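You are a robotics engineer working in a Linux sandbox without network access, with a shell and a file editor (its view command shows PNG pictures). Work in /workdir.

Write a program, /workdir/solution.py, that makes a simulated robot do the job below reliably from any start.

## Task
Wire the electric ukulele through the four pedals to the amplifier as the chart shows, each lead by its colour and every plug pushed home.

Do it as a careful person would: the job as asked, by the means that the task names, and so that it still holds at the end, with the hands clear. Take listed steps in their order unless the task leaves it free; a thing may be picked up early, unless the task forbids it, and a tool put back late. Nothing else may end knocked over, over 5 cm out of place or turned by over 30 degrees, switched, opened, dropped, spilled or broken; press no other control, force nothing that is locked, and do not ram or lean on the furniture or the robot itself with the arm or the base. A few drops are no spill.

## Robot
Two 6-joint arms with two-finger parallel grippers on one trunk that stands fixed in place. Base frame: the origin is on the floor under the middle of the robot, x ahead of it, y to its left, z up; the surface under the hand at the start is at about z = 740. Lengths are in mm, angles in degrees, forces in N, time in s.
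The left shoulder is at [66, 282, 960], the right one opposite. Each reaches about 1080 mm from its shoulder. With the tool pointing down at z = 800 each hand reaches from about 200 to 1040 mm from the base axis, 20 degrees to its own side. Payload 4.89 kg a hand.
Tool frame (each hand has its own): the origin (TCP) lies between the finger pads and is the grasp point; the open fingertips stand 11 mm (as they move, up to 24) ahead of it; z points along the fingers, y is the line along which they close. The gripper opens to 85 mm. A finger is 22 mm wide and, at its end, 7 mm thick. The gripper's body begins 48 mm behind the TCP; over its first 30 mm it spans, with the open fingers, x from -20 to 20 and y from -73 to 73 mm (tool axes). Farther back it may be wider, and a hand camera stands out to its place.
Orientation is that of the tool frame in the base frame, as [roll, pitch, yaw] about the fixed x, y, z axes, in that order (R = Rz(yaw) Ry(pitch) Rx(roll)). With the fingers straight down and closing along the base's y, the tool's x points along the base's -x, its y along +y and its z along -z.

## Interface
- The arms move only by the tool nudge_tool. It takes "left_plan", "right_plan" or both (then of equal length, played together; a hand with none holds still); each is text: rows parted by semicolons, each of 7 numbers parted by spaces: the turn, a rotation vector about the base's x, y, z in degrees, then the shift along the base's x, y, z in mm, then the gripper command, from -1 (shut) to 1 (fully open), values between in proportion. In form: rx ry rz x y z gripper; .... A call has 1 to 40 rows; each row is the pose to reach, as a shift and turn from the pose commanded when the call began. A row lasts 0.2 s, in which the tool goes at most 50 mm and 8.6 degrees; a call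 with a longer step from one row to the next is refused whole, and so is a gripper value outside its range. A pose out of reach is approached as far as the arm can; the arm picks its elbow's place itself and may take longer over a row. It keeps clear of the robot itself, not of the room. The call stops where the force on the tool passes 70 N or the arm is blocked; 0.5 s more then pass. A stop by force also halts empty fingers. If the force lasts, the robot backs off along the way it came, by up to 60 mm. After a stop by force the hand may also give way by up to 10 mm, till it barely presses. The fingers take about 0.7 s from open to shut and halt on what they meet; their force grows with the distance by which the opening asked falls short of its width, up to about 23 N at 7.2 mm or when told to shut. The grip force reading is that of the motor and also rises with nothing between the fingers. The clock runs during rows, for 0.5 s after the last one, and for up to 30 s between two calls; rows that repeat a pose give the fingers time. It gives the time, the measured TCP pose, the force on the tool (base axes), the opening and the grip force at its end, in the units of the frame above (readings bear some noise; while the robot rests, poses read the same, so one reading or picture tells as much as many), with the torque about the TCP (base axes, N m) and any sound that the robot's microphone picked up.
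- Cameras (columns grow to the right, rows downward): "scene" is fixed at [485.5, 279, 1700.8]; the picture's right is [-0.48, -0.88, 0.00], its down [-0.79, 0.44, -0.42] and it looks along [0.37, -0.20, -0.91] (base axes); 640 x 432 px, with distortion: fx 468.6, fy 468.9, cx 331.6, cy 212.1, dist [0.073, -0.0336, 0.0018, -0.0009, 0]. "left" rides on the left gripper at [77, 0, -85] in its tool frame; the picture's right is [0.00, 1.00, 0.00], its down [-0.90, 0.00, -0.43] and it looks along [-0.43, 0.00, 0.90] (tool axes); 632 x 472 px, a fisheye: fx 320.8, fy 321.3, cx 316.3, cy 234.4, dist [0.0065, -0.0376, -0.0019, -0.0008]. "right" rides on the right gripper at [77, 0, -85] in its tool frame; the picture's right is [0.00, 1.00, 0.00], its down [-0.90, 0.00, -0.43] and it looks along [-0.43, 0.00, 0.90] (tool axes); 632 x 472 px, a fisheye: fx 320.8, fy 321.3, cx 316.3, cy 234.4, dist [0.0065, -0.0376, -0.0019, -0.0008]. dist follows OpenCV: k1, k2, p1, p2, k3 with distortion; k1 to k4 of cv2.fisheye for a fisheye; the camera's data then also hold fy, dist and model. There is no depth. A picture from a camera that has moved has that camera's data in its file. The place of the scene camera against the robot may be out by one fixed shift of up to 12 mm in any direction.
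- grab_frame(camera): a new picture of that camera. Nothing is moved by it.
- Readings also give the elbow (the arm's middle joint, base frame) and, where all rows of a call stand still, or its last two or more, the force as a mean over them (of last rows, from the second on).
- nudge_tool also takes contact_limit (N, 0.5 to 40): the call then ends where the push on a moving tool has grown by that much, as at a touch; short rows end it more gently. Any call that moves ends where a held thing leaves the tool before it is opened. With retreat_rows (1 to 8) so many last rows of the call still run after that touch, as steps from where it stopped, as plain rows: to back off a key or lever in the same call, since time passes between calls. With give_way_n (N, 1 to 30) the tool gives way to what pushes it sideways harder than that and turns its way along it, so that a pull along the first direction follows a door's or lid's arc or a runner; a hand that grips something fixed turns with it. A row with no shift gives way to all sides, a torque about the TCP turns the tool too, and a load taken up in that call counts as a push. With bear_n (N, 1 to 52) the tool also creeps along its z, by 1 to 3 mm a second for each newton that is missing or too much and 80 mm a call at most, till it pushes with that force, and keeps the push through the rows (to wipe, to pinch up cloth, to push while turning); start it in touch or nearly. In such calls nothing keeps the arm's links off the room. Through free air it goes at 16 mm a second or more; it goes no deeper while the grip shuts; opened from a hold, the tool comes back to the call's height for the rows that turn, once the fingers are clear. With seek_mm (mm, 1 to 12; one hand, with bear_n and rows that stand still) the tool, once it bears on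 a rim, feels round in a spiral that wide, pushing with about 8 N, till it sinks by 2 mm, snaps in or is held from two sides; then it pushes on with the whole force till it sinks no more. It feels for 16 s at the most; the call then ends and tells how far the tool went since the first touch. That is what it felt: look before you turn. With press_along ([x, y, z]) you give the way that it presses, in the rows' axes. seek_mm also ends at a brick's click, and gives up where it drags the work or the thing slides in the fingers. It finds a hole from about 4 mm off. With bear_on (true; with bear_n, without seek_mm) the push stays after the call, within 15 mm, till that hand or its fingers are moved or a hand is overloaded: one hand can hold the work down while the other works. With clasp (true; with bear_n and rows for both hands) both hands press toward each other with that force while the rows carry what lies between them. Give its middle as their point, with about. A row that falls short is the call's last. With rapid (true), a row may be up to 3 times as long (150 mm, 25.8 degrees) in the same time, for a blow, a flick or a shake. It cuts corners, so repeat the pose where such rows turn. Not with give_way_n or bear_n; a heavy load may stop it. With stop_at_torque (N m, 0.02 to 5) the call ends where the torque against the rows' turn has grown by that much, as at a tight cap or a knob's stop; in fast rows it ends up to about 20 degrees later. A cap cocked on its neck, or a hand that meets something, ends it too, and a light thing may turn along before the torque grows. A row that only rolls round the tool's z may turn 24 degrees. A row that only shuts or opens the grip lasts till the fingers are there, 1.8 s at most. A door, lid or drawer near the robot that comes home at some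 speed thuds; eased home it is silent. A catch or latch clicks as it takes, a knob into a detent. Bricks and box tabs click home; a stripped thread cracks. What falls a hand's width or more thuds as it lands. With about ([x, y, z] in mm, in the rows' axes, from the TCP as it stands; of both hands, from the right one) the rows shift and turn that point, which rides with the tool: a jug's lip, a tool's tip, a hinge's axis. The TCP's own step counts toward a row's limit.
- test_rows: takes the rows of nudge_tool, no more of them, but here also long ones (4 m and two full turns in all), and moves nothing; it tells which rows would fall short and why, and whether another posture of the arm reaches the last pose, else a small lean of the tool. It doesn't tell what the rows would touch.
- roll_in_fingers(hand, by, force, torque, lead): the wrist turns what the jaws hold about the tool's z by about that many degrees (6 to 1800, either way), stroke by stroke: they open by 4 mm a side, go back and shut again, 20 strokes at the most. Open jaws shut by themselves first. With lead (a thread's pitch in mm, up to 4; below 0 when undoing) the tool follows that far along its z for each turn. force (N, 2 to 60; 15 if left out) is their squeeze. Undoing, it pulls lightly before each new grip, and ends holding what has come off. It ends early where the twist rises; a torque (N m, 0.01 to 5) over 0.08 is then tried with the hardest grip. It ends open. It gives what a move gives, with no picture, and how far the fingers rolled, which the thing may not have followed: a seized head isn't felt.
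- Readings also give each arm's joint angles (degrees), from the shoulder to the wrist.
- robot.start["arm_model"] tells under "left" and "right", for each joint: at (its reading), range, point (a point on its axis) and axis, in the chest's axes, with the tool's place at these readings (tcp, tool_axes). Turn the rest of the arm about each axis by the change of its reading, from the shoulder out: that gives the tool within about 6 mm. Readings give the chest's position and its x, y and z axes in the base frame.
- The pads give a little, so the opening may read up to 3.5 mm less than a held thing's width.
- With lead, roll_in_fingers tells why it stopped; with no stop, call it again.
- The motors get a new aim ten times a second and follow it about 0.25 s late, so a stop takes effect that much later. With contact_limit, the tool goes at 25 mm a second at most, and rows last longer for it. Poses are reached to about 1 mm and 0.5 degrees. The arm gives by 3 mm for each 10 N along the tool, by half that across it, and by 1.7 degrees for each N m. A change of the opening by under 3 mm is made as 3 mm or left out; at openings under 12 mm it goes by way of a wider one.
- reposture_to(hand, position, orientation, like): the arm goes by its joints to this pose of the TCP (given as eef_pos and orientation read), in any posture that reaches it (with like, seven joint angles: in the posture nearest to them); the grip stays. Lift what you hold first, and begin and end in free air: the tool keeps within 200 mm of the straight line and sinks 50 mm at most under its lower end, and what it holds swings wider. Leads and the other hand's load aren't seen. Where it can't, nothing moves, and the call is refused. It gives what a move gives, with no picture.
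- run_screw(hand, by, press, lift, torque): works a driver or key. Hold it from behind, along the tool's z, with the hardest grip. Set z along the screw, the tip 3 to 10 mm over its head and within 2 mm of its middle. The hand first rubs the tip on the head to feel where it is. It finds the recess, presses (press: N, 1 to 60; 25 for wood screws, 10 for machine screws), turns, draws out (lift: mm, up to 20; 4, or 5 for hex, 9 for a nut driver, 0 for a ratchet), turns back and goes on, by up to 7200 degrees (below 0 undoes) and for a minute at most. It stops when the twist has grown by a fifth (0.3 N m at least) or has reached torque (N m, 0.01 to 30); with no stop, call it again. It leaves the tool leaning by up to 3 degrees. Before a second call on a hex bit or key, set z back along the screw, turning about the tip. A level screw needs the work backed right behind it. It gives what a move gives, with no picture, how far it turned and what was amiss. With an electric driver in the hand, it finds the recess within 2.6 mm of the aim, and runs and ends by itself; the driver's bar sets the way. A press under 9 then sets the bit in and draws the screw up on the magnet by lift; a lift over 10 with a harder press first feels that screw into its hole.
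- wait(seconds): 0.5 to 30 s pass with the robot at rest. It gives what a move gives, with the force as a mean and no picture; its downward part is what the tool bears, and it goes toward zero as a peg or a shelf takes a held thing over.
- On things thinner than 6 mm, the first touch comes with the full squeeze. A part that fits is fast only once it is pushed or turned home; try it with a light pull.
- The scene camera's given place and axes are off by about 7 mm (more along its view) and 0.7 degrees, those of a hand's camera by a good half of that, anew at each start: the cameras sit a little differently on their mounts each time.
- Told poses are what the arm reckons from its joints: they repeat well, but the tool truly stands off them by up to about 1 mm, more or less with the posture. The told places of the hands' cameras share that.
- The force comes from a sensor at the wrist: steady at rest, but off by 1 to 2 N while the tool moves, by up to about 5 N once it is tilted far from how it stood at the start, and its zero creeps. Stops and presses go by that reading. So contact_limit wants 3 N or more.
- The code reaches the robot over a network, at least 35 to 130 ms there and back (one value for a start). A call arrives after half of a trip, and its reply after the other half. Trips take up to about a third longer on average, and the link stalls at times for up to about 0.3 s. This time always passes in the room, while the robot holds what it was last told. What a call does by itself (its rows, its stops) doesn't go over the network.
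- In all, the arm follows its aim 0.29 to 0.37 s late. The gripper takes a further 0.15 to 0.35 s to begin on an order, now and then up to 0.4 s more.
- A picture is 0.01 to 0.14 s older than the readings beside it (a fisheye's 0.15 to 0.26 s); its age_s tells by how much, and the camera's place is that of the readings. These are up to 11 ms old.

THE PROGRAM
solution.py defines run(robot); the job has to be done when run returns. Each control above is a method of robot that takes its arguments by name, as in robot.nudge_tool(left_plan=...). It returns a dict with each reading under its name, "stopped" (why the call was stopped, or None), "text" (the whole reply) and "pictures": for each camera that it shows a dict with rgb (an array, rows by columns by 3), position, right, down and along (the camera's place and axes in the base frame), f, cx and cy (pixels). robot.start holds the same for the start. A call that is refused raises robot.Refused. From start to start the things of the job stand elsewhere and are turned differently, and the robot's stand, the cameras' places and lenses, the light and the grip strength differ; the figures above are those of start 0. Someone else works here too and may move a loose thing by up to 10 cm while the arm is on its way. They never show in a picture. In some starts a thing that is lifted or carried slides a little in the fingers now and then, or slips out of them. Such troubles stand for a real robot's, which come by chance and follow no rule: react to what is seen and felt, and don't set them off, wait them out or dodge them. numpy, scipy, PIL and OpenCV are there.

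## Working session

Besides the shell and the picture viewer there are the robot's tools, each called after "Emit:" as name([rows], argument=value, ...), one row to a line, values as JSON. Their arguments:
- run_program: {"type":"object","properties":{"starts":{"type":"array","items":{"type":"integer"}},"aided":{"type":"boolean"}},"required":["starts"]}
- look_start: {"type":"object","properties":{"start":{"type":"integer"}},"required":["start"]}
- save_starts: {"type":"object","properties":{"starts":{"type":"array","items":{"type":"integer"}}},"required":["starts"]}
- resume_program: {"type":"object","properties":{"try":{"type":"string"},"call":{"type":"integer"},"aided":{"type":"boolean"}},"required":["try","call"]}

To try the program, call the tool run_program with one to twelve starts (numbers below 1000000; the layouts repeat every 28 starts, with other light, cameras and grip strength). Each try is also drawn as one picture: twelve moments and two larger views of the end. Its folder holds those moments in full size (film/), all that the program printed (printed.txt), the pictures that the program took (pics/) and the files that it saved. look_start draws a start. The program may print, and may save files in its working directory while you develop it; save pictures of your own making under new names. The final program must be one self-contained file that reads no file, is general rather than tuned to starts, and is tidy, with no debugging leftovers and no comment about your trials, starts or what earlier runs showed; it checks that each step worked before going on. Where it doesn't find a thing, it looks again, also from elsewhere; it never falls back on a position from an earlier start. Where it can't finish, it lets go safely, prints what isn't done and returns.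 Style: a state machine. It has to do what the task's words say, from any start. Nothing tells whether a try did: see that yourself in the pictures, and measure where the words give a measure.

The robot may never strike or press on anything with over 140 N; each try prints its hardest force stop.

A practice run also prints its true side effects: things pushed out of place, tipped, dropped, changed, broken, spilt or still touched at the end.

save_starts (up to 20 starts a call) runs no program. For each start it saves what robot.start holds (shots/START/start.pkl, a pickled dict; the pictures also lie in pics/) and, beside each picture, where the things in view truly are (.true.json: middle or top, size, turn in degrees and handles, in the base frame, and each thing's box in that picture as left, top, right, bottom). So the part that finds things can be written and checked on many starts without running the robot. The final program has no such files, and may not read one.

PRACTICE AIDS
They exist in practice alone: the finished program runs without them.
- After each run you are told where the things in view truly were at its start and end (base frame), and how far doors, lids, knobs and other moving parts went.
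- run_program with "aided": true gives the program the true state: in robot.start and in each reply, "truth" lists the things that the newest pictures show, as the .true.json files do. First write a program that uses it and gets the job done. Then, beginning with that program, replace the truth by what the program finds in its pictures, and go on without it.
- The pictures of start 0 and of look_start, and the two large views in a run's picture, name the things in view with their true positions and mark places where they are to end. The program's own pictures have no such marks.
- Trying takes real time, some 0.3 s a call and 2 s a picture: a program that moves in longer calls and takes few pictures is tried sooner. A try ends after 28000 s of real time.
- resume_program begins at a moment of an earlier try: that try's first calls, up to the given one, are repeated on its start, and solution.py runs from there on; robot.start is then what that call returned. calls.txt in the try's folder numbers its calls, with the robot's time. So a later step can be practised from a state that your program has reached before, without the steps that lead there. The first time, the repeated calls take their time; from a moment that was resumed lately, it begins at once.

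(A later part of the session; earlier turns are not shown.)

```bash
cd /workdir; cat src/60_job.py
```

```text
# ----------------------------------------------------------------------------------------- the job

GRASP = Plug(np.array([4.0, 0.0, 16.5]), np.array([cos(50), 0.0, sin(50)]))  # a well-held plug, tool frame
HANG_Z, HANG_DROP, HANG_OFFSET = 970.0, 335.0, 55.0
TAKE_AZIMUTH = 140.0
NARROW, WIDE = 28.0, 44.0
PINCH_SPOTS = ((0, 0), (0, -4), (0, 4), (32, 0), (32, -8), (32, 8))  # along and beside a lying plug
SURVEY_SHIFTS = np.array([(0, 0, 0), (-35, 45, 25), (25, -45, -15)], float)
TRIES_IN_A_ROW, SETBACKS_ALLOWED = 3, 30


@dataclass
class Socket:
    device: str
    point: np.ndarray
    filled: bool = False
    proud: float = 0.0  # by how much its plug has been seen to stand out

    def plug(self, depth=PIN_LENGTH):
        """A plug whose pin is that deep in this socket, or above it where the depth is below zero."""
        return Plug(self.point + (BARREL_HALF + PIN_LENGTH - depth) * Z, -Z)


@dataclass
class Lead:
    """A lead and its two sockets, by the hand that serves each."""
    colour: str
    sockets: dict
    put_off: int = 0
    bad_pinches: list = field(default_factory=list)

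    @property
    def wired(self):
        return all(socket.filled for socket in self.sockets.values())

    @property
    def stuck(self):
        """Whether it is plugged into a loose device alone, which a pull on the plug would lift."""
        return [socket.device in LOOSE for socket in self.sockets.values() if socket.filled] == [True]


@dataclass
class Pinch:
    """A way to pick up a lying plug: where the fingertips go, and the width that they will hold."""
    merit: float
    hand: str
    pose: Pose
    plug: Plug
    spot: np.ndarray
    width: float


class Job:
    """The state machine: each state is a method that does one step and returns the next state.

    survey -> choose -> decide -> (find -> pick_up | take | dangle | insert | unplug) -> decide ...
    and, once every lead is wired, choose -> inspect -> finish.  A step that fails raises a Setback.
    """

    def __init__(self, robot):
        self.rig = Rig(robot)
        self.plan = Planner(self.rig)
        self.leads, self.lead, self.pinch = [], None, None
        self.station = None  # where a free plug hangs to be taken
        self.held = dict.fromkeys(HANDS)  # each hand's plug, in its tool frame
        self.ready = dict.fromkeys(HANDS, False)  # whether it is held fit to be pushed in
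        self.setbacks, self.failed, self.streak = 0, None, 0

    def run(self):
        state = self.survey
        while state:
            try:
                state = state()
            except (Setback, self.rig.robot.Refused) as setback:
                print(f"{state.__name__}: {setback}")
                state = self.recover(state)

    def recover(self, state):
        """Has a failed step tried again; after repeated failures the lead is put down for later."""
        self.setbacks += 1
        self.streak = self.streak + 1 if state == self.failed else 1
        self.failed = state
        if state == self.survey:
            return self.survey if self.setbacks < len(SURVEY_SHIFTS) else self.finish
        if self.setbacks > SETBACKS_ALLOWED or state == self.inspect:
            return self.finish
        if state == self.pick_up:
            self.lead.bad_pinches.append(self.pinch.spot)
        return self.decide if self.streak < TRIES_IN_A_ROW else self.put_off

    # -- looking

    def views_from(self, hand, poses):
        return (self.rig.look(hand) for _ in self.plan.visit(hand, poses))

    @staticmethod
    def search(views, find):
        """Takes one more picture after another until find succeeds on those so far."""
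        seen, failure = [], Setback("there is no place to look from")
        for view in views:
            seen.append(view)
            try:
                return find(seen)
            except Setback as setback:
                failure = setback
        raise failure

    def make_room(self, hand):
        self.plan.travel(OTHER[hand], HOME[OTHER[hand]])

    def survey(self):
        """Finds the devices' sockets and reads from the chart which lead joins which."""
        rig, plan, shift = self.rig, self.plan, SURVEY_SHIFTS[self.setbacks]
        overviews, chart_views = [], []
        for hand in HANDS:
            self.make_room(hand)
            plan.travel(hand, Pose(shift + [760, SIDE[hand] * 130, 1020], DOWN))
            view = rig.look(hand)
            rig.gain[hand] = view.table_gain([860, SIDE[hand] * 90])
            view.rebalance(rig.gain[hand])
            overviews.append(view)
            chart_views += self.views_from(hand, [Pose(shift + [720, SIDE[hand] * 100, 1020], leaning(180, 55))])
        inputs, outputs = self.measure_pedals(overviews, shift)
        for view in chart_views:
            view.remount(rig.mount[view.hand])
        rows, plan.solid["chart"] = read_chart(chart_views)
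        middle = np.mean(list(inputs.values()) + list(outputs.values()), axis=0)
        outputs[UKULELE] = self.locate(UKULELE, "left", middle + 330 * Y)
        inputs[AMPLIFIER] = self.locate(AMPLIFIER, "right", middle - 330 * Y)
        for source, colour, sink in rows:
            ends = sorted([Socket(source, outputs[source]), Socket(sink, inputs[sink])], key=lambda end: -end.point[1])
            self.leads.append(Lead(colour, dict(zip(HANDS, ends))))
        self.station = np.array([min(middle[0] + 115, 860), 0, HANG_Z])
        return self.choose

    def measure_pedals(self, overviews, shift):
        """The pedals' IN and OUT sockets; seen from many sides, they also tell how the cameras are mounted."""
        points = {(colour, i): point for colour in PEDALS for i, point in enumerate(find_pedal(overviews, colour))}
        middle = np.mean(list(points.values()), axis=0) + shift / 2
        views = list(overviews)
        for hand in HANDS[::-1]:
            side = SIDE[hand]
            stances = ((180, 0), (180 + side * 70, 0), (180 + side * 35, 25), (180, 35), (side * 125, 35), (side * 110, 0))
            self.make_room(hand)
            views += self.views_from(hand, [facing(middle + side * 60 * Y, leaning(*stance), 230) for stance in stances])
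        sightings = []
        for view, (key, point) in itertools.product(views, points.items()):
            if norm(view.eye.p - point) < 380 and unit(view.eye.p - point)[2] > 0.55:
                marks = [mark for mark, _ in socket_marks(view, point, 10) if face_tint(view, mark, key[0]) > 0.3]
                sightings += [(view, key, view.project(mark)) for mark in marks[:1]]
        points = adjust_cameras(self.rig, sightings, points)
        inputs, outputs = {}, {}
        for colour in PEDALS:
            left, right = points[colour, 0], points[colour, 1]
            inputs[colour], outputs[colour] = sorted((left, right), key=lambda point: word_width(views, point))
            yaw = angle_of(right[0] - left[0], left[1] - right[1])
            self.plan.solid[colour] = Box.standing((left + right) / 2 - 29 * heading(yaw), yaw, PEDAL_SIZE, TABLE_Z)
        return inputs, outputs

    def locate(self, device, hand, near):
        """The socket of the ukulele or the amplifier, which stand loose; notes the room that they take."""
        outward = SIDE[hand] * Y
        poses = [facing(near + shift, leaning(azimuth, 0), 300) for shift, azimuth in (
            (0, 180), (70 * X, 160), (120 * outward, 200), (-70 * X, 180), (-100 * outward, 180))]
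        point, self.plan.solid[device] = self.search(self.views_from(hand, poses),
                                                     lambda views: LOOSE[device](views[-1], near))
        return point

    # -- deciding

    def choose(self):
        """Takes on the chart's next lead; one that has been put off waits for the others."""
        waiting = [lead for lead in self.leads if not lead.wired and not lead.stuck]
        if not waiting:
            return self.inspect
        self.lead, self.failed = min(waiting, key=lambda lead: lead.put_off), None
        return self.decide

    def decide(self):
        """Picks the step that follows from what is held and what is plugged in."""
        for hand in HANDS:
            self.ready[hand] &= self.holds(hand, 2 * BARREL_RADIUS)
            if self.held[hand] and self.rig.opening(hand) < 2:
                dbg('LOST', hand)
                self.let_go(hand, NARROW)
        holders = [hand for hand in HANDS if self.held[hand]]
        seated = [hand for hand in HANDS if self.lead.sockets[hand].filled]
        if self.lead.wired or self.lead.stuck and not self.ready[OTHER[seated[0]]]:
            self.put_down()
            return self.choose
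        if seated:
            return self.insert if self.ready[OTHER[seated[0]]] else self.unplug
        if len(holders) == 2:
            return self.insert if all(self.ready.values()) else self.dangle
        return self.take if holders else self.find

    def put_off(self):
        """Lays a troublesome lead down, to begin it anew later."""
        self.lead.put_off += 1
        self.put_down()
        return self.choose

    # -- holding

    def holds(self, hand, width):
        return abs(self.rig.opening(hand) - width) < 2.5

    def close_on(self, hand, plug, width=2 * BARREL_RADIUS):
        """Shuts the fingers on a plug, which they bring into their middle."""
        held = plug.into(self.rig.measured(hand))
        self.rig.grip(hand, 0)
        dbg('closed', hand, self.rig.opening(hand), held.centre.round(1), held.axis.round(3))
        if not self.holds(hand, width):
            self.let_go(hand, NARROW)
            raise Setback(f"the {hand} hand has missed the {self.lead.colour} plug")
        self.held[hand] = Plug(held.centre * [1, 0, 1], unit(held.axis * [1, 0, 1]))

    def let_go(self, hand, opening):
        self.held[hand], self.ready[hand] = None, False
        self.rig.grip(hand, opening)
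        self.rig.line(hand, self.rig.aim[hand].backed(60), pace=12)

    def put_down(self):
        """Lets go of whatever is held, the last plug just above the table behind the pedals."""
        holders = sorted((hand for hand in HANDS if self.held[hand]), key=lambda hand: self.rig.aim[hand].p[2])
        for hand in holders:
            if hand == holders[-1]:
                y = np.clip(self.lead.sockets[hand].point[1], -200, 200)
                self.make_room(hand)
                next(self.plan.visit(hand, [Pose(np.array([self.station[0] + 40, y + aside, z]), DOWN)
                                            for z in (800, 860) for aside in (0, -70, 70, -140, 140)]), None)
            self.let_go(hand, WIDE)

    def upright(self, hand, centre, azimuth=None):
        """The pose in which a hand holds its plug pin down at a point."""
        held = self.held[hand] if self.ready[hand] else GRASP
        return holding(held, Plug(centre, -Z), SIDE[hand] * TAKE_AZIMUTH if azimuth is None else azimuth)

    def aloft(self, hand):
        """The pose from which the other plug of the held lead hangs at the station."""
        R = turn(Z, -SIDE[hand] * 35) @ turn(X, SIDE[hand] * 150) @ leaning(180, 90)
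        held = self.held[hand]
        return Pose(self.station + HANG_DROP * Z - R @ (held.centre - HANG_OFFSET * held.axis), R)

    def midway(self, hand, spread):
        """A pose halfway between upright and aloft, where the hands pass each other."""
        way = straight([self.upright(hand, self.station)], [self.aloft(hand)])[0]
        return Pose(self.station + [-30, SIDE[hand] * spread, 190], way.R[len(way.R) // 2])

    # -- picking a lead up

    def pinches(self, view, plug, hands):
        """The ways in which the hands can pinch a lying plug from above, by its barrel or by its pin."""
        others = [other for lead in self.leads if not lead.wired
                  for other in find_lying(view, lead.colour, plug.centre, 60, self.plan.hidden)
                  if norm(other.centre - plug.centre) > 8]
        foot = np.r_[plug.centre[:2], max(plug.centre[2] - BARREL_RADIUS, TABLE_Z) + 2]
        for along, aside in PINCH_SPOTS:
            spot = foot + along * normal_part(plug.axis, Z) + aside * np.cross(Z, plug.axis)
            drawback = along / 5 + abs(aside) / 3 + 40 * clutter(view, plug, along, aside, NARROW)
            drawback += 30 * ramp(room_among(others, spot, plug.axis, NARROW), 3, -2)
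            drawback += 20 * sum(norm(spot - place) < 15 for place in self.lead.bad_pinches)
            for hand, lean in itertools.product(hands, (0, -12, 12, 24, 36)):
                R = leaning(angle_of(plug.axis[1], plug.axis[0]), lean)
                pose = Pose(spot - FINGERTIP * R[:, 2] + FINGER_HALF_WIDTH * sin(abs(lean)) * Z, R)
                way = straight([pose], [pose.shifted(110 * Z)], 20)[0]
                firm, soft = (self.plan.gap(hand, way, NARROW, pads=False, cables=cables, beside=HOME[OTHER[hand]])
                              for cables in (False, True))
                if firm > 4:
                    merit = min(firm, 15) + min(soft, 10) / 2 + SIDE[hand] * spot[1] / 50 - abs(lean) / 4 - drawback
                    yield Pinch(merit, hand, pose, plug, spot, 2 * (PIN_RADIUS if along else BARREL_RADIUS))

    def best_pinch(self, views, middle, reach, hands):
        """The best way to pinch any plug of the lead that the pictures show within reach of a middle."""
        options = []
        for view in views:
            view.rebalance(view.table_gain([self.station[0] + 30, np.clip(view.eye.p[1], -150, 150)]))
            for plug in find_lying(view, self.lead.colour, middle, reach, self.plan.hidden):
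                options += self.pinches(view, plug, hands)
        if not options:
            raise Setback(f"no {self.lead.colour} plug is seen where a hand can take it")
        best = max(options, key=lambda pinch: pinch.merit)
        dbg('pinch', best.hand, round(best.merit, 1), best.plug.centre.round(1), best.width, (best.pose.p - best.plug.centre).round(1))
        return best

    def overviews(self, hand):
        """Pictures of the table behind the pedals, by that hand first and then from ever other places."""
        for x, y, azimuth, lean in ((20, 130, 180, 15), (90, 60, 120, 0), (-10, 280, 200, 0)):
            for hand in (hand, OTHER[hand]):
                self.make_room(hand)
                self.rig.grip(hand, FULL_OPENING)
                middle = np.array([self.station[0] + x, SIDE[hand] * y, TABLE_Z])
                yield from self.views_from(hand, [facing(middle, leaning(SIDE[hand] * azimuth, lean), 330)])
            hand = OTHER[hand]

    def find(self):
        """Looks for the lead's plugs on the table and settles how to pick one up."""
        side = sum(socket.point[1] for socket in self.lead.sockets.values())
        options = []
        for count, view in enumerate(self.overviews("left" if side > 0 else "right")):
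            try:
                options.append(self.best_pinch([view], np.r_[self.station[0] + 20, view.eye.p[1]], 330, HANDS))
            except Setback:
< truncated lines 304-319 >
...245, 0))]
        self.pinch = pinch = self.search(self.views_from(hand, poses),
                                         lambda views: self.best_pinch(views[-1:], place, 70, [hand]))
        self.plan.travel(hand, pinch.pose.shifted(110 * Z))
        stopped = rig.line(hand, pinch.pose.shifted(20 * Z)) or rig.line(hand, pinch.pose, pace=5, guard=8)
        if stopped and norm(rig.aim[hand].p - pinch.pose.p) > 5:
            self.let_go(hand, NARROW)
            raise Setback(f"something is in the way of the {hand} hand's fingers")
        self.close_on(hand, pinch.plug, pinch.width)
        rig.line(hand, pinch.pose.shifted(110 * Z), pace=12)
        return self.decide

    # -- getting both plugs upright into the hands

    def raise_lead(self, hand):
        """Lifts the held plug, first straight up, until the other one hangs at the station."""
        start, goal = self.rig.aim[hand], self.aloft(hand)
        if norm(start.p - goal.p) < 10:
            return
        self.make_room(hand)
        for share in (1, 0.6, 0.3, 0):
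            high = goal.shifted(share * (np.clip(start.p[1], -300, 300) - goal.p[1]) * Y)
            low = high.shifted(min(max(start.p[2], 1060) - high.p[2], 0) * Z)
            path = Pose.joined([self.rig.arms[hand].swing(start, low)] + straight([low], [high]) + straight([high], [goal]))
            if self.plan.gap(hand, path, cables=False) > 0:
                return self.plan.go({hand: path}, pace=15)
        raise Setback(f"the {hand} hand cannot lift the lead")

    def view_at_rest(self, hand):
        """A picture taken once the hanging plug has stopped swinging."""
        view = self.rig.look(hand)
        for _ in range(12):
            self.rig.wait(2.8)
            before, view = view, self.rig.look(hand)
            if not stirred(before, view):
                break
        return view

    def take(self):
        """Lets the free plug hang from one hand and takes it with the other, ready to be pushed in."""
        rig, colour = self.rig, self.lead.colour
        holder = "left" if self.held["left"] else "right"
        hand = OTHER[holder]
        side = SIDE[hand]
        self.raise_lead(holder)
        rig.grip(hand, WIDE)
        poses = [facing(self.station, leaning(side * azimuth, lean), 230)
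                 for azimuth, lean in ((135, 35), (90, 35), (115, 50), (150, 25))]
        self.plan.travel(hand, poses[0])
        first = self.view_at_rest(hand)
        if rig.opening(holder) < 2:
            raise Setback(f"the {colour} lead has slipped from the {holder} hand")
        rough = self.search(self.views_from(hand, poses[1:]),
                            lambda views: find_hanging([first] + views, colour, self.station))
        poses = [holding(GRASP, rough, side * azimuth).backed(60) for azimuth in (90, TAKE_AZIMUTH)]
        views = list(self.views_from(hand, poses))
        if len(views) < 2:
            raise Setback(f"the {hand} hand cannot get to the hanging {colour} plug")
        plug = PlugFit(views, colour).refine(rough, COARSE + FINE)
        dbg('moved', (plug.tip - rough.tip).round(1), plug.centre.round(1), plug.axis.round(3))
        if norm(plug.centre - rough.centre) > 6:
            raise Setback(f"the {colour} plug does not hang still")
        rig.reach(hand, holding(GRASP, plug, side * TAKE_AZIMUTH), pace=12)
        self.close_on(hand, PlugFit(views + [rig.look(hand)], colour).refine(plug, FINE))
        self.ready[hand] = True
        return self.decide

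    def dangle(self):
        """Lets go of a plug that is not held well, so that it hangs from the other hand."""
        hand = "right" if self.ready["left"] else "left"
        holder = OTHER[hand]
        last = {hand: self.upright(hand, self.station + 25 * heading(SIDE[hand] * TAKE_AZIMUTH) + 30 * Z),
                holder: self.aloft(holder)}
        self.plan.carry([{h: self.midway(h, spread) for h in HANDS}, last] for spread in (95, 120))
        self.let_go(hand, WIDE)
        return self.decide

    # -- plugging in

    def approach_azimuth(self, hand, socket):
        """The side on which the wrist has most room while the hand pushes a plug into a socket."""
        scores = {}
        for azimuth in SIDE[hand] * np.arange(110, 211, 10):
            seated = self.upright(hand, socket.plug().centre, azimuth)
            way = straight([seated], [seated.shifted(130 * Z)])[0]
            firm, soft = (self.plan.gap(hand, way, NARROW, pads=False, cables=cables,
                                        beside=HOME[OTHER[hand]].shifted(-200 * X)) for cables in (False, True))
            scores[azimuth] = 3 * min(firm, 10) + min(soft, 8) - abs(abs(azimuth) - 155) / 10
        return max(scores, key=scores.get)

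    def over(self, hand, socket, height, azimuth):
        """The pose in which the tip of the hand's plug is at a height above a socket."""
        return self.upright(hand, socket.plug(-height).centre, azimuth)

    def bring_pair(self, hand, socket, azimuth):
        """Brings one plug low over its socket while the other hand keeps the cable slack; gives a picture on the way."""
        other = OTHER[hand]
        aside = socket.point + SIDE[other] * 170 * Y + 40 * X
        aside[2] = max(end.point[2] for end in self.lead.sockets.values())
        stages = [{h: self.upright(h, self.station + [0, SIDE[h] * 85, 50]) for h in HANDS}]
        top = max(HANDS, key=lambda h: self.rig.aim[h].p[2])
        if self.rig.aim[top].p[2] > HANG_Z + 250:
            stages.insert(0, {**stages[0], top: self.midway(top, 100)})
        beside = [self.upright(other, aside + 175 * Z, SIDE[other] * turned) for turned in (140, 120, 160)]
        self.plan.carry(stages + [{hand: self.over(hand, socket, 130, azimuth), other: pose}] for pose in beside)
        view = self.rig.look(hand)
        self.plan.carry([[{hand: self.over(hand, socket, 20, azimuth), other: self.rig.aim[other].shifted(-40 * Z)}]])
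        return view

    def bring_last(self, hand, socket, azimuth):
        """Brings a lead's second plug low over its socket; gives a picture on the way."""
        self.plan.carry([[{**self.rig.aim, hand: self.over(hand, socket, 70, azimuth)}]])
        view = self.rig.look(hand)
        self.rig.line(hand, self.over(hand, socket, 20, azimuth))
        return view

    def relocate(self, hand, socket):
        """Finds a loose device's socket anew, with the hand that holds the plug for it."""
        def views():
            azimuth = self.approach_azimuth(hand, socket)
            for turned, shift in ((0, 0), (-30, 30 * Z), (30, -SIDE[hand] * 60 * Y), (0, [-50, 0, 20])):
                pose = self.over(hand, socket, 110, azimuth + turned).shifted(70 * heading(azimuth + turned) + shift)
                stages = [{**self.rig.aim, hand: pose}]
                if self.plan.in_step(stages)[1] >= 0:
                    self.plan.carry([stages])
                    yield self.rig.look(hand)

        point, self.plan.solid[socket.device] = self.search(views(), lambda seen: LOOSE[socket.device](seen[-1], socket.point))
        dbg('relocated', (point - socket.point).round(1))
        socket.point = point

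    def depth(self, hand, socket):
        return socket.point[2] - self.held[hand].out_of(self.rig.measured(hand)).tip[2]

    def enter(self, hand, socket, azimuth):
        """Feels for the hole with the pin and pushes; tells whether the plug has snapped home at once."""
        rig = self.rig
        for offset in (0, 6, -6):
            start = self.over(hand, socket, 5, azimuth).shifted(offset * heading(azimuth))
            rig.reach(hand, start, pace=5, guard=8)
            rig.stay(hand, 4, bear_n=24, seek_mm=4, press_along=[0, 0, -1])
            snapped, depth = rig.heard("snap"), self.depth(hand, socket)
            dbg('PUSHED', self.lead.colour, hand, azimuth, offset, 'depth', depth.round(1), rig.reading.get("heard"), rig.force(hand), [v for k, v in rig.reading.items() if 'first touch' in k])
            if snapped or depth > 7:
                rig.ease(hand)
                return snapped
            rig.line(hand, start.shifted(12 * Z), pace=5)
            if not self.holds(hand, 2 * BARREL_RADIUS):
                break
        raise Setback(f"the {self.lead.colour} plug does not find its socket")

    def grasp_standing(self, hand, plug, azimuth):
        """Takes a square hold of a plug that stands in a socket."""
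        self.rig.grip(hand, NARROW)
        self.rig.reach(hand, holding(GRASP, plug, azimuth), pace=5, guard=12)
        self.close_on(hand, plug)
        self.ready[hand] = True

    def press_home(self, hand, socket, azimuth, depth):
        """Takes a new hold of a plug that is part of the way in and pushes, until it snaps or was home."""
        rig = self.rig
        for _ in range(4):
            self.grasp_standing(hand, socket.plug(min(depth, PIN_LENGTH)), azimuth)
            before = self.depth(hand, socket)
            rig.line(hand, rig.aim[hand].shifted((before - PIN_LENGTH - 30 / STIFFNESS) * Z), pace=1.5, guard=32)
            snapped, depth = rig.heard("snap"), self.depth(hand, socket)
            dbg('PRESSED', before.round(1), depth.round(1), snapped, rig.force(hand))
            rig.ease(hand)
            if snapped or before > PIN_LENGTH - 1 and depth - before < 1.5:
                return
        rig.line(hand, rig.aim[hand].shifted(50 * Z), pace=5)
        raise Setback(f"the {self.lead.colour} plug does not go home")

    def withdraw(self, hand, socket):
        """Leaves a plug in its socket, and notes the room that it and its cable take."""
        plan, key = self.plan, (self.lead.colour, hand)
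        socket.filled = True
        self.let_go(hand, NARROW)
        self.rig.line(hand, self.rig.aim[hand].shifted([-30, 0, 70]))
        plan.solid[key] = Box.standing(socket.point, 0, (14, 14, 42), socket.point[2])
        plan.travel(hand, HOME[hand])
        plan.cables[key] = Box.standing(socket.point - SIDE[hand] * 20 * Y, 0, (30, 60, 75), socket.point[2])

    def insert(self):
        """Pushes one plug home; a pedal's socket comes before that of a device that stands loose."""
        sockets = self.lead.sockets
        hand = min((hand for hand in HANDS if not sockets[hand].filled), key=lambda hand: sockets[hand].device in LOOSE)
        socket = sockets[hand]
        if socket.device in LOOSE:
            self.relocate(hand, socket)
        azimuth = self.approach_azimuth(hand, socket)
        bring = self.bring_pair if self.held[OTHER[hand]] else self.bring_last
        views = [bring(hand, socket, azimuth), self.rig.look(hand)]
        if not self.holds(hand, 2 * BARREL_RADIUS):
            raise Setback(f"the {self.lead.colour} plug has slipped in the {hand} hand")
        self.held[hand] = find_held(views, self.lead.colour, self.held[hand])
        marks = socket_marks(views[-1], socket.point, 6)
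        dbg('marks', [((mark - socket.point).round(1), round(score, 2)) for mark, score in marks])
        if marks and marks[0][1] > 0.7:
            socket.point = marks[0][0]
        if not self.enter(hand, socket, azimuth):
            self.press_home(hand, socket, azimuth, self.depth(hand, socket))
        self.withdraw(hand, socket)
        return self.decide

    def approach_standing(self, hand, socket):
        """Brings an empty hand up to the plug in a socket; gives the side from which it comes."""
        for boxes in (self.plan.solid, self.plan.cables):
            boxes.pop((self.lead.colour, hand), None)
        self.make_room(hand)
        self.rig.grip(hand, NARROW)
        azimuth = self.approach_azimuth(hand, socket)
        near = holding(GRASP, socket.plug(), azimuth).backed(50)
        self.plan.travel(hand, near.shifted([-30, 0, 90]))
        self.rig.line(hand, near, pace=15)
        return azimuth

    def unplug(self):
        """Pulls out a plug whose mate has got away, so that the lead can hang from it again."""
        hand = "left" if self.lead.sockets["left"].filled else "right"
        socket = self.lead.sockets[hand]
        self.put_down()
        azimuth = self.approach_standing(hand, socket)
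        socket.filled = False
        self.grasp_standing(hand, socket.plug(), azimuth)
        stopped = self.rig.line(hand, self.rig.aim[hand].shifted(40 * Z), pace=3)
        dbg('PULLED', stopped, self.rig.opening(hand), self.rig.force(hand))
        if stopped or not self.holds(hand, 2 * BARREL_RADIUS):
            self.withdraw(hand, socket)
            raise Setback(f"the {self.lead.colour} plug does not come out")
        self.rig.line(hand, self.rig.aim[hand].shifted(90 * Z), pace=12)
        return self.decide

    # -- ending

    def inspect(self):
        """Looks over all plugs from the front; one that has come out or stands proud is seen to."""
        views = []
        points = sorted((socket.point for lead in self.leads for socket in lead.sockets.values()), key=lambda p: -p[1])
        for hand, row in zip(HANDS, (points, points[::-1])):
            self.make_room(hand)
            self.rig.grip(hand, FULL_OPENING)
            views += self.views_from(hand, [facing(np.mean(row[i:i + 3], axis=0), leaning(azimuth, 30), 300)
                                            for i in (0, 3) for azimuth in (180, SIDE[hand] * 145)])
        for lead in self.leads:
            for socket in lead.sockets.values():
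                proud = stand_out(views, lead.colour, socket.plug(), socket.point) if socket.filled else 0
                if proud > PIN_LENGTH:
                    self.lead, socket.filled = lead, False
                    return self.decide
                if proud > 2.5 and not socket.proud:
                    self.lead, socket.proud, socket.filled = lead, proud, False
                    return self.reseat
        return self.finish

    def reseat(self):
        """Pushes a plug home again that has been pulled part of the way out."""
        hand, socket = next((hand, socket) for hand, socket in self.lead.sockets.items() if socket.proud and not socket.filled)
        azimuth = self.approach_standing(hand, socket)
        self.press_home(hand, socket, azimuth, PIN_LENGTH - socket.proud)
        self.withdraw(hand, socket)
        return self.decide

    def finish(self):
        """Empties and clears the hands, and tells what is not done."""
        for step in (self.put_down, *(lambda hand=hand: self.make_room(hand) for hand in HANDS)):
            try:
                step()
            except (Setback, self.rig.robot.Refused) as setback:
                print(f"finish: {setback}")
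        undone = [lead.colour for lead in self.leads if not lead.wired]
        if not self.leads:
            print("Not done: the devices and the chart were not made out, so nothing is wired.")
        elif undone:
            print("Not done: these leads are not wired:", ", ".join(undone))
        else:
            print("All leads are wired.")
        return None


def run(robot):
    Job(robot).run()
```

```bash
cd /workdir; sed -n 298,325p src/60_job.py; cat src/40_plugs.py
```

```text
        side = sum(socket.point[1] for socket in self.lead.sockets.values())
        options = []
        for count, view in enumerate(self.overviews("left" if side > 0 else "right")):
            try:
                options.append(self.best_pinch([view], np.r_[self.station[0] + 20, view.eye.p[1]], 330, HANDS))
            except Setback:
                pass
            if options:
                self.pinch = max(options, key=lambda pinch: pinch.merit)
                if self.pinch.merit > 15 or count >= 1 + 2 * self.lead.put_off:
                    return self.pick_up
        if not options:
            raise Setback(f"no {self.lead.colour} plug is seen where a hand can take it")
        return self.pick_up

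    def pick_up(self):
        """Looks at the chosen plug from near by, pinches it and lifts it off the table."""
        rig, hand, place = self.rig, self.pinch.hand, self.pinch.plug.centre
        self.make_room(hand)
        rig.grip(hand, NARROW)
        poses = [self.pinch.pose.shifted(110 * Z)]
        poses += [facing(place, leaning(azimuth, lean), 240) for azimuth, lean in ((180, -25), (115, 0), (245, 0))]
        self.pinch = pinch = self.search(self.views_from(hand, poses),
                                         lambda views: self.best_pinch(views[-1:], place, 70, [hand]))
        self.plan.travel(hand, pinch.pose.shifted(110 * Z))
        stopped = rig.line(hand, pinch.pose.shifted(20 * Z)) or rig.line(hand, pinch.pose, pace=5, guard=8)
        if stopped and norm(rig.aim[hand].p - pinch.pose.p) > 5:
            self.let_go(hand, NARROW)
# ------------------------------------------------------------------------------------------- plugs

BARREL_RADIUS, BARREL_HALF, PIN_RADIUS, PIN_LENGTH, BOOT_LENGTH = 7.0, 14.0, 3.0, 30.0, 10.0


@dataclass
class Plug:
    """The middle of a plug's barrel and the direction of its pin."""
    centre: np.ndarray
    axis: np.ndarray

    @property
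    def tip(self):
        return self.centre + (BARREL_HALF + PIN_LENGTH) * self.axis

    def out_of(self, pose):
        return Plug(pose.out(self.centre), pose.R @ self.axis)

    def into(self, pose):
        return Plug(pose.into(self.centre), self.axis @ pose.R)


def holding(held, plug, azimuth):
    """The tool pose that puts a held plug (tool frame) where plug is, with the wrist toward an azimuth."""
    def frame(axis, side):
        side = normal_part(side, axis)
        return np.stack([axis, side, np.cross(axis, side)], -1)

    R = frame(plug.axis, heading(azimuth)) @ frame(held.axis, -Z).T
    return Pose(plug.centre - R @ held.centre, R)


def outline_model():
    """Rows of a plug's outline: along, across, depth seen from behind and from the front, normal, weight."""
    rows = []
    for side in (-1, 1):
        rows += [(along, side * BARREL_RADIUS, 0, 0, 0, side, 1.0) for along in np.linspace(-12, 12, 9)]
        rows += [(along, side * PIN_RADIUS, 0, 0, 0, side, 0.7) for along in np.linspace(21, 40, 6)]
        rows += [(along, side * across, 0, 0, 0, side, 1.0) for along, across in ((-18, 3.6), (-20, 3.3), (-22, 3.0))]
        for across in (1.5, 3.5, 5.0):
            depth = np.sqrt(6.7 ** 2 - across ** 2)
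            rows.append((BARREL_HALF, side * across, -depth, depth, 1, 0, 1.5))
        rows += [(-BARREL_HALF, side * 5.2, 4.2, -4.2, -1, 0, 1.5), (-BARREL_HALF, side * 1.5, -3.7, -6.5, -1, 0, 1.5)]
    rows += [(-BARREL_HALF - BOOT_LENGTH, 0, -2, -2.5, -1, 0, 1.0), (BARREL_HALF + PIN_LENGTH, 0, 0, 0, 1, 0, 1.0)]
    return np.array(rows)


OUTLINE = outline_model()
PLUG_BALLS = np.array([(-19, 4), (-9, 7), (0, 7), (9, 7), (19, 3), (26, 3), (33, 3), (40, 3)])  # along, radius
BARREL_SPOTS = grid([-7, 0, 7], [-3.5, 0, 3.5], [0]).reshape(-1, 3)
BOOT_SPOTS = np.array([(-17, 0, 0), (-19, -1.5, 0), (-19, 1.5, 0), (-21, 0, 0)], float)
FLANK_SPOTS = np.vstack([grid([-8, 0, 8], [-12, 12], [0]), grid([24, 31, 38], [-6.5, 6.5], [0])]).reshape(-1, 3)
COARSE = (2.0, 2.0, 2.0, 1.5, 1.5, 1.0, 1.0)
FINE = (0.7, 0.7, 0.5, 0.5, 0.35, 0.35, 0.25, 0.25)


def close_to(plug, leeway):
    """A cost for fits that stray from a plug; it decides only what the pictures leave open."""
    return lambda centres, axes: (norm(centres - plug.centre) ** 2 + norm(30 * (axes - plug.axis)) ** 2) / leeway ** 2 / 100


class PlugFit:
    """Fits the outline of a plug of one colour to several pictures."""

    def __init__(self, views, colour, shaded=True):
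        self.views, self.layers = views, []
        for view in views:
            rgb = cv2.GaussianBlur(view.rgb, (0, 0), 0.7)
            paint = tint(rgb * (2 if shaded else 1), colour).astype(np.float32)
            self.layers.append((np.sqrt(rgb + 10), paint, ramp(rgb.max(axis=-1), 85, 40)))

    def evidence(self, centres, axes, spread):
        """For each view and trial plug: outline sharp, barrel painted, boot dark, surroundings painted too."""
        found = []
        for view, (shade, paint, boot) in zip(self.views, self.layers):
            ray = centres - view.eye.p
            across = unit(np.cross(axes, ray))
            basis = np.stack([axes, across, np.cross(across, axes)], -2)
            depth = np.where(dot(axes, ray)[:, None] > 0, OUTLINE[:, 2], OUTLINE[:, 3])
            edge = centres[:, None] + OUTLINE[:, :2] @ basis[:, :2] + depth[..., None] * basis[:, 2:]
            step = OUTLINE[:, 4:6] @ basis[:, :2] * np.maximum(spread, norm(ray) / view.focal[0])[:, None, None]
            jump = norm(view.sample(shade, edge + step) - view.sample(shade, edge - step))
            sharp = (jump / (jump + 2.5)) @ OUTLINE[:, 6] / OUTLINE[:, 6].sum()
            barrel, heel, flank = (centres[:, None] + spots @ basis for spots in (BARREL_SPOTS, BOOT_SPOTS, FLANK_SPOTS))
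            mottled = norm(np.diff(view.sample(shade, barrel).reshape(-1, 3, 3, 3), axis=1)).mean(axis=(1, 2))
            found.append((sharp, view.sample(paint, barrel).mean(axis=1) * ramp(mottled, 4, 1.5),
                          view.sample(boot, heel).mean(axis=1), view.sample(paint, flank).mean(axis=1)))
        return np.array(found)

    def score(self, centres, axes, spread):
        sharp, painted, dark, _ = self.evidence(centres, axes, spread).mean(axis=0)
        return sharp + (0.4 * painted + 0.3 * dark) * min(spread, 1)

    def refine(self, plug, spreads, cost=lambda centres, axes: 0):
        """Climbs to the best fit nearby, with an ever narrower look at the outline."""
        random = np.random.default_rng(0)
        centre, axis = plug.centre, plug.axis
        for spread in spreads:
            centres = centre + random.normal(size=(160, 3)) * spread
            axes = unit(axis + random.normal(size=(160, 3)) * spread / 20)
            best = np.argsort(cost(centres, axes) - self.score(centres, axes, spread))[:12]
            centre, axis = centres[best].mean(axis=0), unit(axes[best].mean(axis=0))
        return Plug(centre, axis)

    def quality(self, plug):
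        """The kinds of evidence for one plug, as means over the views."""
        return self.evidence(plug.centre[None], plug.axis[None], 0.8).mean(axis=0)[:, 0]

    def candidates(self, centres, axes, cost):
        """Fits that start from the best of the trial plugs, well apart, each with its quality."""
        scores = np.concatenate([self.score(centres[i:i + 2000], axes[i:i + 2000], 2.0)
                                 for i in range(0, len(centres), 2000)] or [[]])
        fits = []
        while len(fits) < 8 and (scores > 0.5).any():
            i = scores.argmax()
            plug = self.refine(Plug(centres[i], axes[i]), COARSE + FINE, cost)
            fits.append((plug, self.quality(plug)))
            scores[norm(centres - centres[i]) < 11] = 0
        return sorted(fits, key=lambda fit: -fit[1] @ [1, 0.3, 0.2, 0])


def find_lying(view, colour, middle, reach, hidden):
    """The plugs of a colour that lie on the table within reach of a middle, the clearest first."""
    level = TABLE_Z + BARREL_RADIUS
    points = patch(np.r_[middle[:2], level], reach, 2.5)
    paint = cv2.blur(tint(view.sample(view.rgb, points), colour), (3, 3))
    lumps = paint - cv2.morphologyEx(paint, cv2.MORPH_OPEN, np.ones((15, 15)))
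    seeds = points[(lumps > 0.3) & (lumps > 0.8 * maximum_filter(lumps, 7))]
    seeds = seeds[~hidden(view.eye.p, seeds)]
    directions = np.array([heading(angle) for angle in range(0, 360, 12)])

    def cost(centres, axes):
        return (np.maximum(level - centres[:, 2], 0) + np.abs(centres[:, 2] - level) / 10) / 30 + axes[:, 2] ** 2 / 2

    plugs = []
    trials = np.repeat(seeds, len(directions), 0), np.tile(directions, (len(seeds), 1))
    for plug, (sharp, painted, dark, spilled) in PlugFit([view], colour, shaded=False).candidates(*trials, cost):
        apart = all(norm(plug.centre - other.centre) > 12 for other in plugs)
        dbg_fit(plug, (sharp, painted, dark, spilled))
        if sharp > 0.33 and painted > 0.5 and dark > 0.2 and spilled < 0.3 and apart:
            plugs.append(plug)
    return plugs[:2]


def room_among(plugs, spot, axis, opening):
    """The gap between lying plugs and the space in which open fingers come down on a spot and close."""
    jaws = Box(Pose(spot, turn(Z, angle_of(axis[1], axis[0]))), np.array([FINGER_HALF_WIDTH, opening / 2 + 7, 30]))
    along, radii = PLUG_BALLS.T
    return min([(jaws.distance(plug.centre + along[:, None] * plug.axis) - radii).min() for plug in plugs], default=np.inf)


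def clutter(view, plug, along, aside, opening):
    """How much of the table is covered where open fingers would come down and close on a lying plug."""
    own = BARREL_RADIUS if along < BARREL_HALF else PIN_RADIUS
    across = aside + np.arange(-opening / 2 - 9, opening / 2 + 10)
    spots = grid(along + np.linspace(-13, 13, 14), across[np.abs(across) > own + 2], [0])[:, :, 0]
    rgb = view.sample(view.rgb, plug.centre + spots @ np.array([plug.axis, np.cross(Z, plug.axis), Z]))
    return np.mean((np.ptp(rgb, axis=-1) > 28) | (rgb.min(axis=-1) > 130) | (rgb.max(axis=-1) < 45))


def find_hanging(views, colour, around):
    """The plug that hangs, pin down, somewhere around a point."""
    fit = PlugFit(views, colour)
    span = np.arange(-100, 100, 2.5)
    points = around + grid(span, span, np.arange(-40, 110, 2.5)).reshape(len(span) ** 2, -1, 3)
    dark = np.min([view.sample(cv2.blur(layers[2], (3, 3)), points) for view, layers in zip(views, fit.layers)], axis=0)
    boots = points[(dark > 0.5) & (dark >= maximum_filter(dark, 3) - 0.2)]
    tilts = unit([-Z] + [tilt * heading(angle) - Z for tilt in (0.17, 0.36) for angle in range(0, 360, 40)])
    axes = np.tile(tilts, (len(boots), 1))
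    centres = np.repeat(boots, len(tilts), 0) + (BARREL_HALF + BOOT_LENGTH / 2) * axes
    for view, layers in zip(views, fit.layers):
        painted = layers[1][tuple(np.clip(view.project(centres)[:, ::-1].astype(int), 0, np.array(layers[1].shape) - 1).T)] > 0.2
        centres, axes = centres[painted], axes[painted]
    for plug, (sharp, painted, dark, _) in fit.candidates(centres, axes, lambda centres, axes: (1 + axes[:, 2]) / 4):
        dbg_fit(plug, (sharp, painted, dark, _))
        if len(views) > 1 and sharp > 0.3 and painted > 0.4 and dark > 0.4:
            return plug
    raise Setback(f"the hanging {colour} plug is not seen")


def find_held(views, colour, held):
    """The plug between the fingers, in the tool frame: as it was held, unless it has clearly slid or turned."""
    fit = PlugFit([view.in_tool_frame() for view in views], colour)
    shifts = grid(np.arange(-12, 13, 2), [0], np.arange(-12, 13, 2)).reshape(-1, 3)
    turned = [turn(Y, angle) @ held.axis for angle in range(-30, 31, 5)]
    centres, axes = np.tile(held.centre + shifts, (len(turned), 1)), np.repeat(turned, len(shifts), 0)
    cost = close_to(held, 6.0)
    i = np.argmax(fit.score(centres, axes, 1.5) - cost(centres, axes))
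    plug = fit.refine(Plug(centres[i], axes[i]), COARSE[3:] + FINE, cost)
    sharp, sharp_before = fit.quality(plug)[0], fit.quality(fit.refine(held, FINE, close_to(held, 0.7)))[0]
    dbg('hold', (plug.centre - held.centre).round(1), (plug.tip - held.tip).round(1), round(sharp, 2), round(sharp_before, 2))
    return plug if sharp > max(0.45, sharp_before + 0.08) else held


def stand_out(views, colour, seated, point):
    """By how much the plug in the socket at a point is seen to stand above its seat; infinite where the hole is bare."""
    views = [view for view in views
             if norm(view.project(seated.centre) - view.centre) < 230 and norm(view.eye.p - point) < 380]
    if not views:
        return 0.0
    heights = np.arange(-4, PIN_LENGTH, 0.5)
    scores = PlugFit(views, colour).score(seated.centre + heights[:, None] * Z, np.tile(-Z, (len(heights), 1)), 0.8)
    bare = any(score > 0.7 for view in views for _, score in socket_marks(view, point, 3))
    dbg('stand_out', colour, heights[scores.argmax()], scores.max().round(2), bare)
    if scores.max() > 0.7:
        return heights[scores.argmax()]
    return np.inf if bare else 0.0


def stirred(before, after):
    """Whether anything has moved between two pictures from the same place."""
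    change = cv2.blur(after.rgb / after.rgb.mean() - before.rgb / before.rgb.mean(), (5, 5))
    return (np.abs(change).max(axis=-1) > 0.2).sum() > 25
```

```bash
cd /workdir; cat src/30_sight.py
```

```text
# ------------------------------------------------------------------------------- colours, patterns

HUES = {"red": (1, 10), "orange": (30, 12), "yellow": (48, 9), "green": (128, 24),
        "teal": (180, 14), "blue": (218, 14), "purple": (267, 18)}


def ramp(value, low, high):
    return np.clip((value - low) / (high - low), 0, 1)


def tint(rgb, colour):
    """How much balanced colours (the table reads 100) look like the named one, from 0 to 1."""
    hue, saturation, value = np.moveaxis(cv2.cvtColor(rgb, cv2.COLOR_RGB2HSV), -1, 0)
    if colour == "white":
        return ramp(rgb.min(axis=-1), 90, 165) * ramp(saturation, 0.4, 0.25)
    if colour == "black":
        return ramp(value, 75, 45)
    middle, width = HUES[colour]
    off = np.abs((hue - middle + 180) % 360 - 180)
    return ramp(saturation, 0.22, 0.5) * ramp(off, width + 7, width) * ramp(value, 18, 32)


def grid(*axes):
    return np.stack(np.meshgrid(*axes, indexing="ij"), -1).astype(float)


def patch(middle, reach, step):
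    """A level square of points round a middle."""
    span = np.arange(-reach, reach + step / 2, step)
    return np.asarray(middle, float) + grid(span, span, [0])[:, :, 0]


def peaks(score, radius, floor):
    """Indices of the local maxima above a floor, the best first."""
    found = np.argwhere((score >= maximum_filter(score, 2 * radius + 1)) & (score > floor))
    return [tuple(i) for i in found[np.argsort(-score[tuple(found.T)])]]


def match(views, images, bright, dim, xs, ys, yaws):
    """Place (x, y, yaw) and contrast of the best fit of a pattern of bright and dim points."""
    points = np.vstack([bright, dim])

    def contrast(places, yaw):
        spots = places[:, None] + points @ turn(Z, yaw).T
        values = np.mean([view.sample(image, spots) for view, image in zip(views, images)], axis=0)
        high, low = values[:, :len(bright)], values[:, len(bright):]
        return high.mean(axis=1) - low.mean(axis=1) - 0.3 * (high.std(axis=1) + low.std(axis=1))

    steps = np.array([xs[1] - xs[0], ys[1] - ys[0], yaws[1] - yaws[0]], float)
    for _ in range(4):
        places = grid(xs, ys, [0]).reshape(-1, 3)
        scores = np.array([contrast(places, yaw) for yaw in yaws])
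        i, j = np.unravel_index(scores.argmax(), scores.shape)
        best = np.r_[places[j, :2], yaws[i]]
        steps /= 2
        xs, ys, yaws = best[:, None] + steps[:, None] * np.arange(-4, 5)
    return best, scores.max()


# ----------------------------------------------------------------------------------------- sockets

HOLE_RADIUS, RING_RADIUS, CLEAR_RADIUS = 3.4, 4.6, 8.5


def socket_marks(view, middle, reach, step=0.33):
    """Points on a level face that look like a socket, a dark hole in a ring; each with its score."""
    radius = norm(patch((0, 0, 0), step * round(CLEAR_RADIUS / step), step))
    inside = radius <= CLEAR_RADIUS
    shapes = [np.ones_like(radius)] + [ramp(radius, r - 0.9, r + 0.9) for r in (HOLE_RADIUS, RING_RADIUS)]
    basis, triangle = np.linalg.qr(np.stack([(shape * inside).ravel() for shape in shapes], -1))
    points = patch(middle, reach + CLEAR_RADIUS, step)
    value = view.sample(view.rgb.max(axis=-1), points)
    parts = np.stack([cv2.filter2D(value, -1, b.reshape(radius.shape)) for b in basis.T], -1)
    spread = cv2.filter2D(value * value, -1, inside.astype(float)) - parts[..., 0] ** 2
    rise = parts @ np.linalg.inv(triangle)[1]
    score = (parts[..., 1] ** 2 + parts[..., 2] ** 2) / (spread + 9 * inside.sum()) * (rise > 8)
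    score[np.abs(points - middle).max(axis=-1) > reach] = 0
    marks = []
    for i, j in peaks(score, round(4 / step), 0.35):
        near = np.s_[i - 2:i + 3, j - 2:j + 3]
        weight = np.maximum(score[near] - 0.9 * score[i, j], 0)[..., None]
        marks.append(((points[near] * weight).sum(axis=(0, 1)) / weight.sum(), score[i, j]))
    return marks


def face_tint(view, point, colour):
    """How much the face round a socket has the named colour."""
    ring = point + 7.5 * np.array([[heading(angle) for angle in range(0, 360, 20)]])
    return tint(view.sample(view.rgb, ring), colour).mean()


def adjust_cameras(rig, sightings, points):
    """Fits both cameras' mounts and the points to sightings (view, key, pixel); gives the points."""
    keys = list(points)
    views = list({id(view): view for view, _, _ in sightings}.values())
    guess = np.array([points[key] for key in keys])
    leeway = np.tile([3.0, 3.0, 8.0, 0.4, 0.4, 0.4], 2)

    def misfit(x):
        for view in views:
            view.remount(x[:12].reshape(2, 6)[HANDS.index(view.hand)])
        places = x[12:].reshape(-1, 3)
        errors = [(view.project(places[keys.index(key)]) - pixel) / 0.7 for view, key, pixel in sightings]
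        return np.concatenate(errors + [x[:12] / leeway, (places - guess).ravel() / 10])

    x = least_squares(misfit, np.r_[np.zeros(12), guess.ravel()], loss="soft_l1").x
    rig.mount = dict(zip(HANDS, x[:12].reshape(2, 6)))
    if np.median(np.abs(misfit(x))) > 2:
        raise Setback("the pictures of the pedals do not agree")
    dbg('calibration', len(sightings), np.median(np.abs(misfit(x))).round(2), x[:12].round(1))
    return dict(zip(keys, x[12:].reshape(-1, 3)))


# ------------------------------------------------------------------------------------------ pedals

PEDALS = ("white", "purple", "orange", "teal")
PEDAL_FACE_Z, PEDAL_SIZE, SOCKET_SPACING = 791.5, (90.0, 100.0, 62.0), 56.0


def find_pedal(views, colour):
    """The two sockets of the pedal of that colour, the left one first."""
    face = grid([-10, 20, 35], [-42, 0, 42], [PEDAL_FACE_Z]).reshape(-1, 3)
    rim = np.vstack([grid(*axes, [PEDAL_FACE_Z]).reshape(-1, 3)
                     for axes in (([-58, 58], [-35, 0, 35]), ([-25, 25], [-70, 70]))])
    fits = []
    for view in views:
        place, score = match([view], [cv2.blur(tint(view.rgb, colour), (5, 5))], face, rim,
                             np.arange(600, 840, 8), np.arange(-480, 480, 8), np.arange(-20, 21, 10))
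        fits.append((score - abs(place[1] - view.eye.p[1]) / 1000, view, place))
    for _, view, place in sorted(fits, key=lambda fit: -fit[0]):
        marks = [(point, score) for point, score in socket_marks(view, np.r_[place[:2], PEDAL_FACE_Z], 60, 0.5)
                 if face_tint(view, point, colour) > 0.4]
        pairs = [(s + t, a, b) for (a, s), (b, t) in itertools.permutations(marks, 2)
                 if abs(norm(a - b) - SOCKET_SPACING) < 3 and a[1] - b[1] > 0.8 * SOCKET_SPACING]
        if pairs:
            return max(pairs, key=lambda pair: pair[0])[1:]
    raise Setback(f"the {colour} pedal is not seen")


def word_width(views, socket):
    """How wide the word under a pedal's socket is; IN is narrower than OUT."""
    across = np.arange(-17, 17.1, 0.5)
    area = socket + grid(np.arange(-22, -13, 0.5), across, [0])[:, :, 0]
    view = min(views, key=lambda view: norm(view.project(socket) - view.centre + [0, 60]))
    plain = view.sample(view.rgb, patch(socket + 9 * X, 2, 1)).mean(axis=(0, 1))
    ink = norm(view.sample(view.rgb, area) - plain).max(axis=0)
    return np.ptp(across[ink > 0.6 * ink.max()])


# ------------------------------------------------------------------------------ ukulele, amplifier

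UKULELE, AMPLIFIER = "red", "black"
UKULELE_FACE_Z, AMP_FACE_Z, AMP_SIZE, AMP_SOCKET = 776.5, 840.0, (108.0, 126.0, 112.0), (34.5, 33.0, 0.0)


def find_ukulele(view, near):
    """The socket in the ukulele's red body, and the room that the body takes."""
    points = patch(np.r_[near[:2], UKULELE_FACE_Z], 240, 4)
    body = cv2.blur(tint(view.sample(view.rgb, points), UKULELE), (15, 15)) > 0.8
    if body.sum() > 100:
        for point, score in socket_marks(view, np.median(points[body], axis=0), 130, 0.5):
            if score > 0.75 and face_tint(view, point, UKULELE) > 0.7:
                return point, Box.standing(point + [70, 55, 0], 0, (270, 180, 46), TABLE_Z)
    raise Setback("the ukulele's socket is not seen")


def find_amplifier(view, near):
    """The amplifier's socket and box, found by its pale knobs and lettering on the dark top."""
    pale = np.vstack([grid([-41, -35], [-37, -31, -3, 3, 31, 37], [AMP_FACE_Z + 11]).reshape(-1, 3),
                      grid([-7], [-17, -10, 8, 22], [AMP_FACE_Z]).reshape(-1, 3), [(14, 32, AMP_FACE_Z)]])
    dark = np.vstack([grid([-38], [-53, -17, 17, 53] * 2, [AMP_FACE_Z + 6]).reshape(-1, 3),
                      grid([15, 30, 44], [-48, -20, 8, 52], [AMP_FACE_Z]).reshape(-1, 3),
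                      grid([-10], [-48, 48], [AMP_FACE_Z]).reshape(-1, 3)])
    paleness = cv2.blur(ramp(view.rgb.min(axis=-1), 45, 140) + ramp(view.rgb.max(axis=-1), 45, 170), (5, 5)) / 2
    place, score = match([view], [paleness], pale, dark, near[0] + np.arange(-190, 150, 5),
                         near[1] + np.arange(-220, 180, 5), np.arange(-72, 73, 8))
    box = Box.standing(place, place[2], AMP_SIZE, TABLE_Z)
    marks = socket_marks(view, np.r_[box.pose.out(AMP_SOCKET)[:2], AMP_FACE_Z], 7)
    if score < 0.55 or not marks:
        raise Setback("the amplifier's socket is not seen")
    return marks[0][0], box


LOOSE = {UKULELE: find_ukulele, AMPLIFIER: find_amplifier}


# ------------------------------------------------------------------------------------------- chart

LEAD_COLOURS = ("red", "yellow", "green", "blue", "white")
CHART_LEAN, CHART_SIZE = 30.0, (420.0, 310.0)
CHART_ROWS, CHART_COLUMN = 38.0 + 48.0 * np.arange(4, -1, -1), 129.0


def on_chart(across, up):
    """Points on the chart, which faces -x and has the middle of its foot at the origin."""
    flat = grid(across, up).reshape(-1, 2)
    return flat[:, :1] * Y + flat[:, 1:] * (sin(CHART_LEAN) * X + cos(CHART_LEAN) * Z) + TABLE_Z * Z


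def read_chart(views):
    """The chart's rows as (device out, lead, device in), devices by their colour, and the chart's box."""
    labels = on_chart([side * CHART_COLUMN + d for side in (-1, 1) for d in (-60, 60)],
                      np.r_[CHART_ROWS - 11, CHART_ROWS + 11])
    paper = np.vstack([on_chart([-160, -100, 100, 160], np.r_[CHART_ROWS + 24, CHART_ROWS[-1] - 26]),
                       on_chart([-203, 203], CHART_ROWS), on_chart([-53, 53], CHART_ROWS + 15)])
    inks = [1 - view.rgb.min(axis=-1) / cv2.dilate(view.rgb.max(axis=-1) + 1, np.ones((25, 25))) for view in views]
    place, _ = match(views, [cv2.blur(ink, (3, 3)) for ink in inks], labels, paper,
                     np.arange(900, 1260, 7), np.arange(-350, 350, 10), np.arange(-40, 41, 4))
    frame = Pose(np.r_[place[:2], 0], turn(Z, place[2]))

    def colours(view, across, up):
        return view.sample(view.rgb, (frame.p + on_chart(across, up) @ frame.R.T)[None])

    def column(middle, width, height, names):
        likeness = np.zeros((len(CHART_ROWS), len(names)))
        for view, (row, up) in itertools.product(views, enumerate(CHART_ROWS)):
            cell = colours(view, middle + np.linspace(-width, width, 25), up + np.linspace(-height, height, 7))
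            cell *= 170 / (np.median(colours(view, [-53, -45, 45, 53], up + np.array([-16, 16])), axis=1) + 1)
            likeness[row] += [0.2 if name == "white" else tint(cell, name).mean() for name in names]
        if sorted(likeness.argmax(axis=1)) != list(range(len(names))):
            raise Setback("the chart cannot be read")
        return [names[i] for i in likeness.argmax(axis=1)]

    rows = zip(column(CHART_COLUMN, 60, 14, (UKULELE,) + PEDALS), column(0, 45, 4, LEAD_COLOURS),
               column(-CHART_COLUMN, 60, 14, (AMPLIFIER,) + PEDALS))
    middle = frame.out(on_chart([0], [CHART_SIZE[1] / 2])[0])
    return list(rows), Box(Pose(middle, frame.R @ turn(Y, CHART_LEAN)), np.r_[3, CHART_SIZE] / 2)
```

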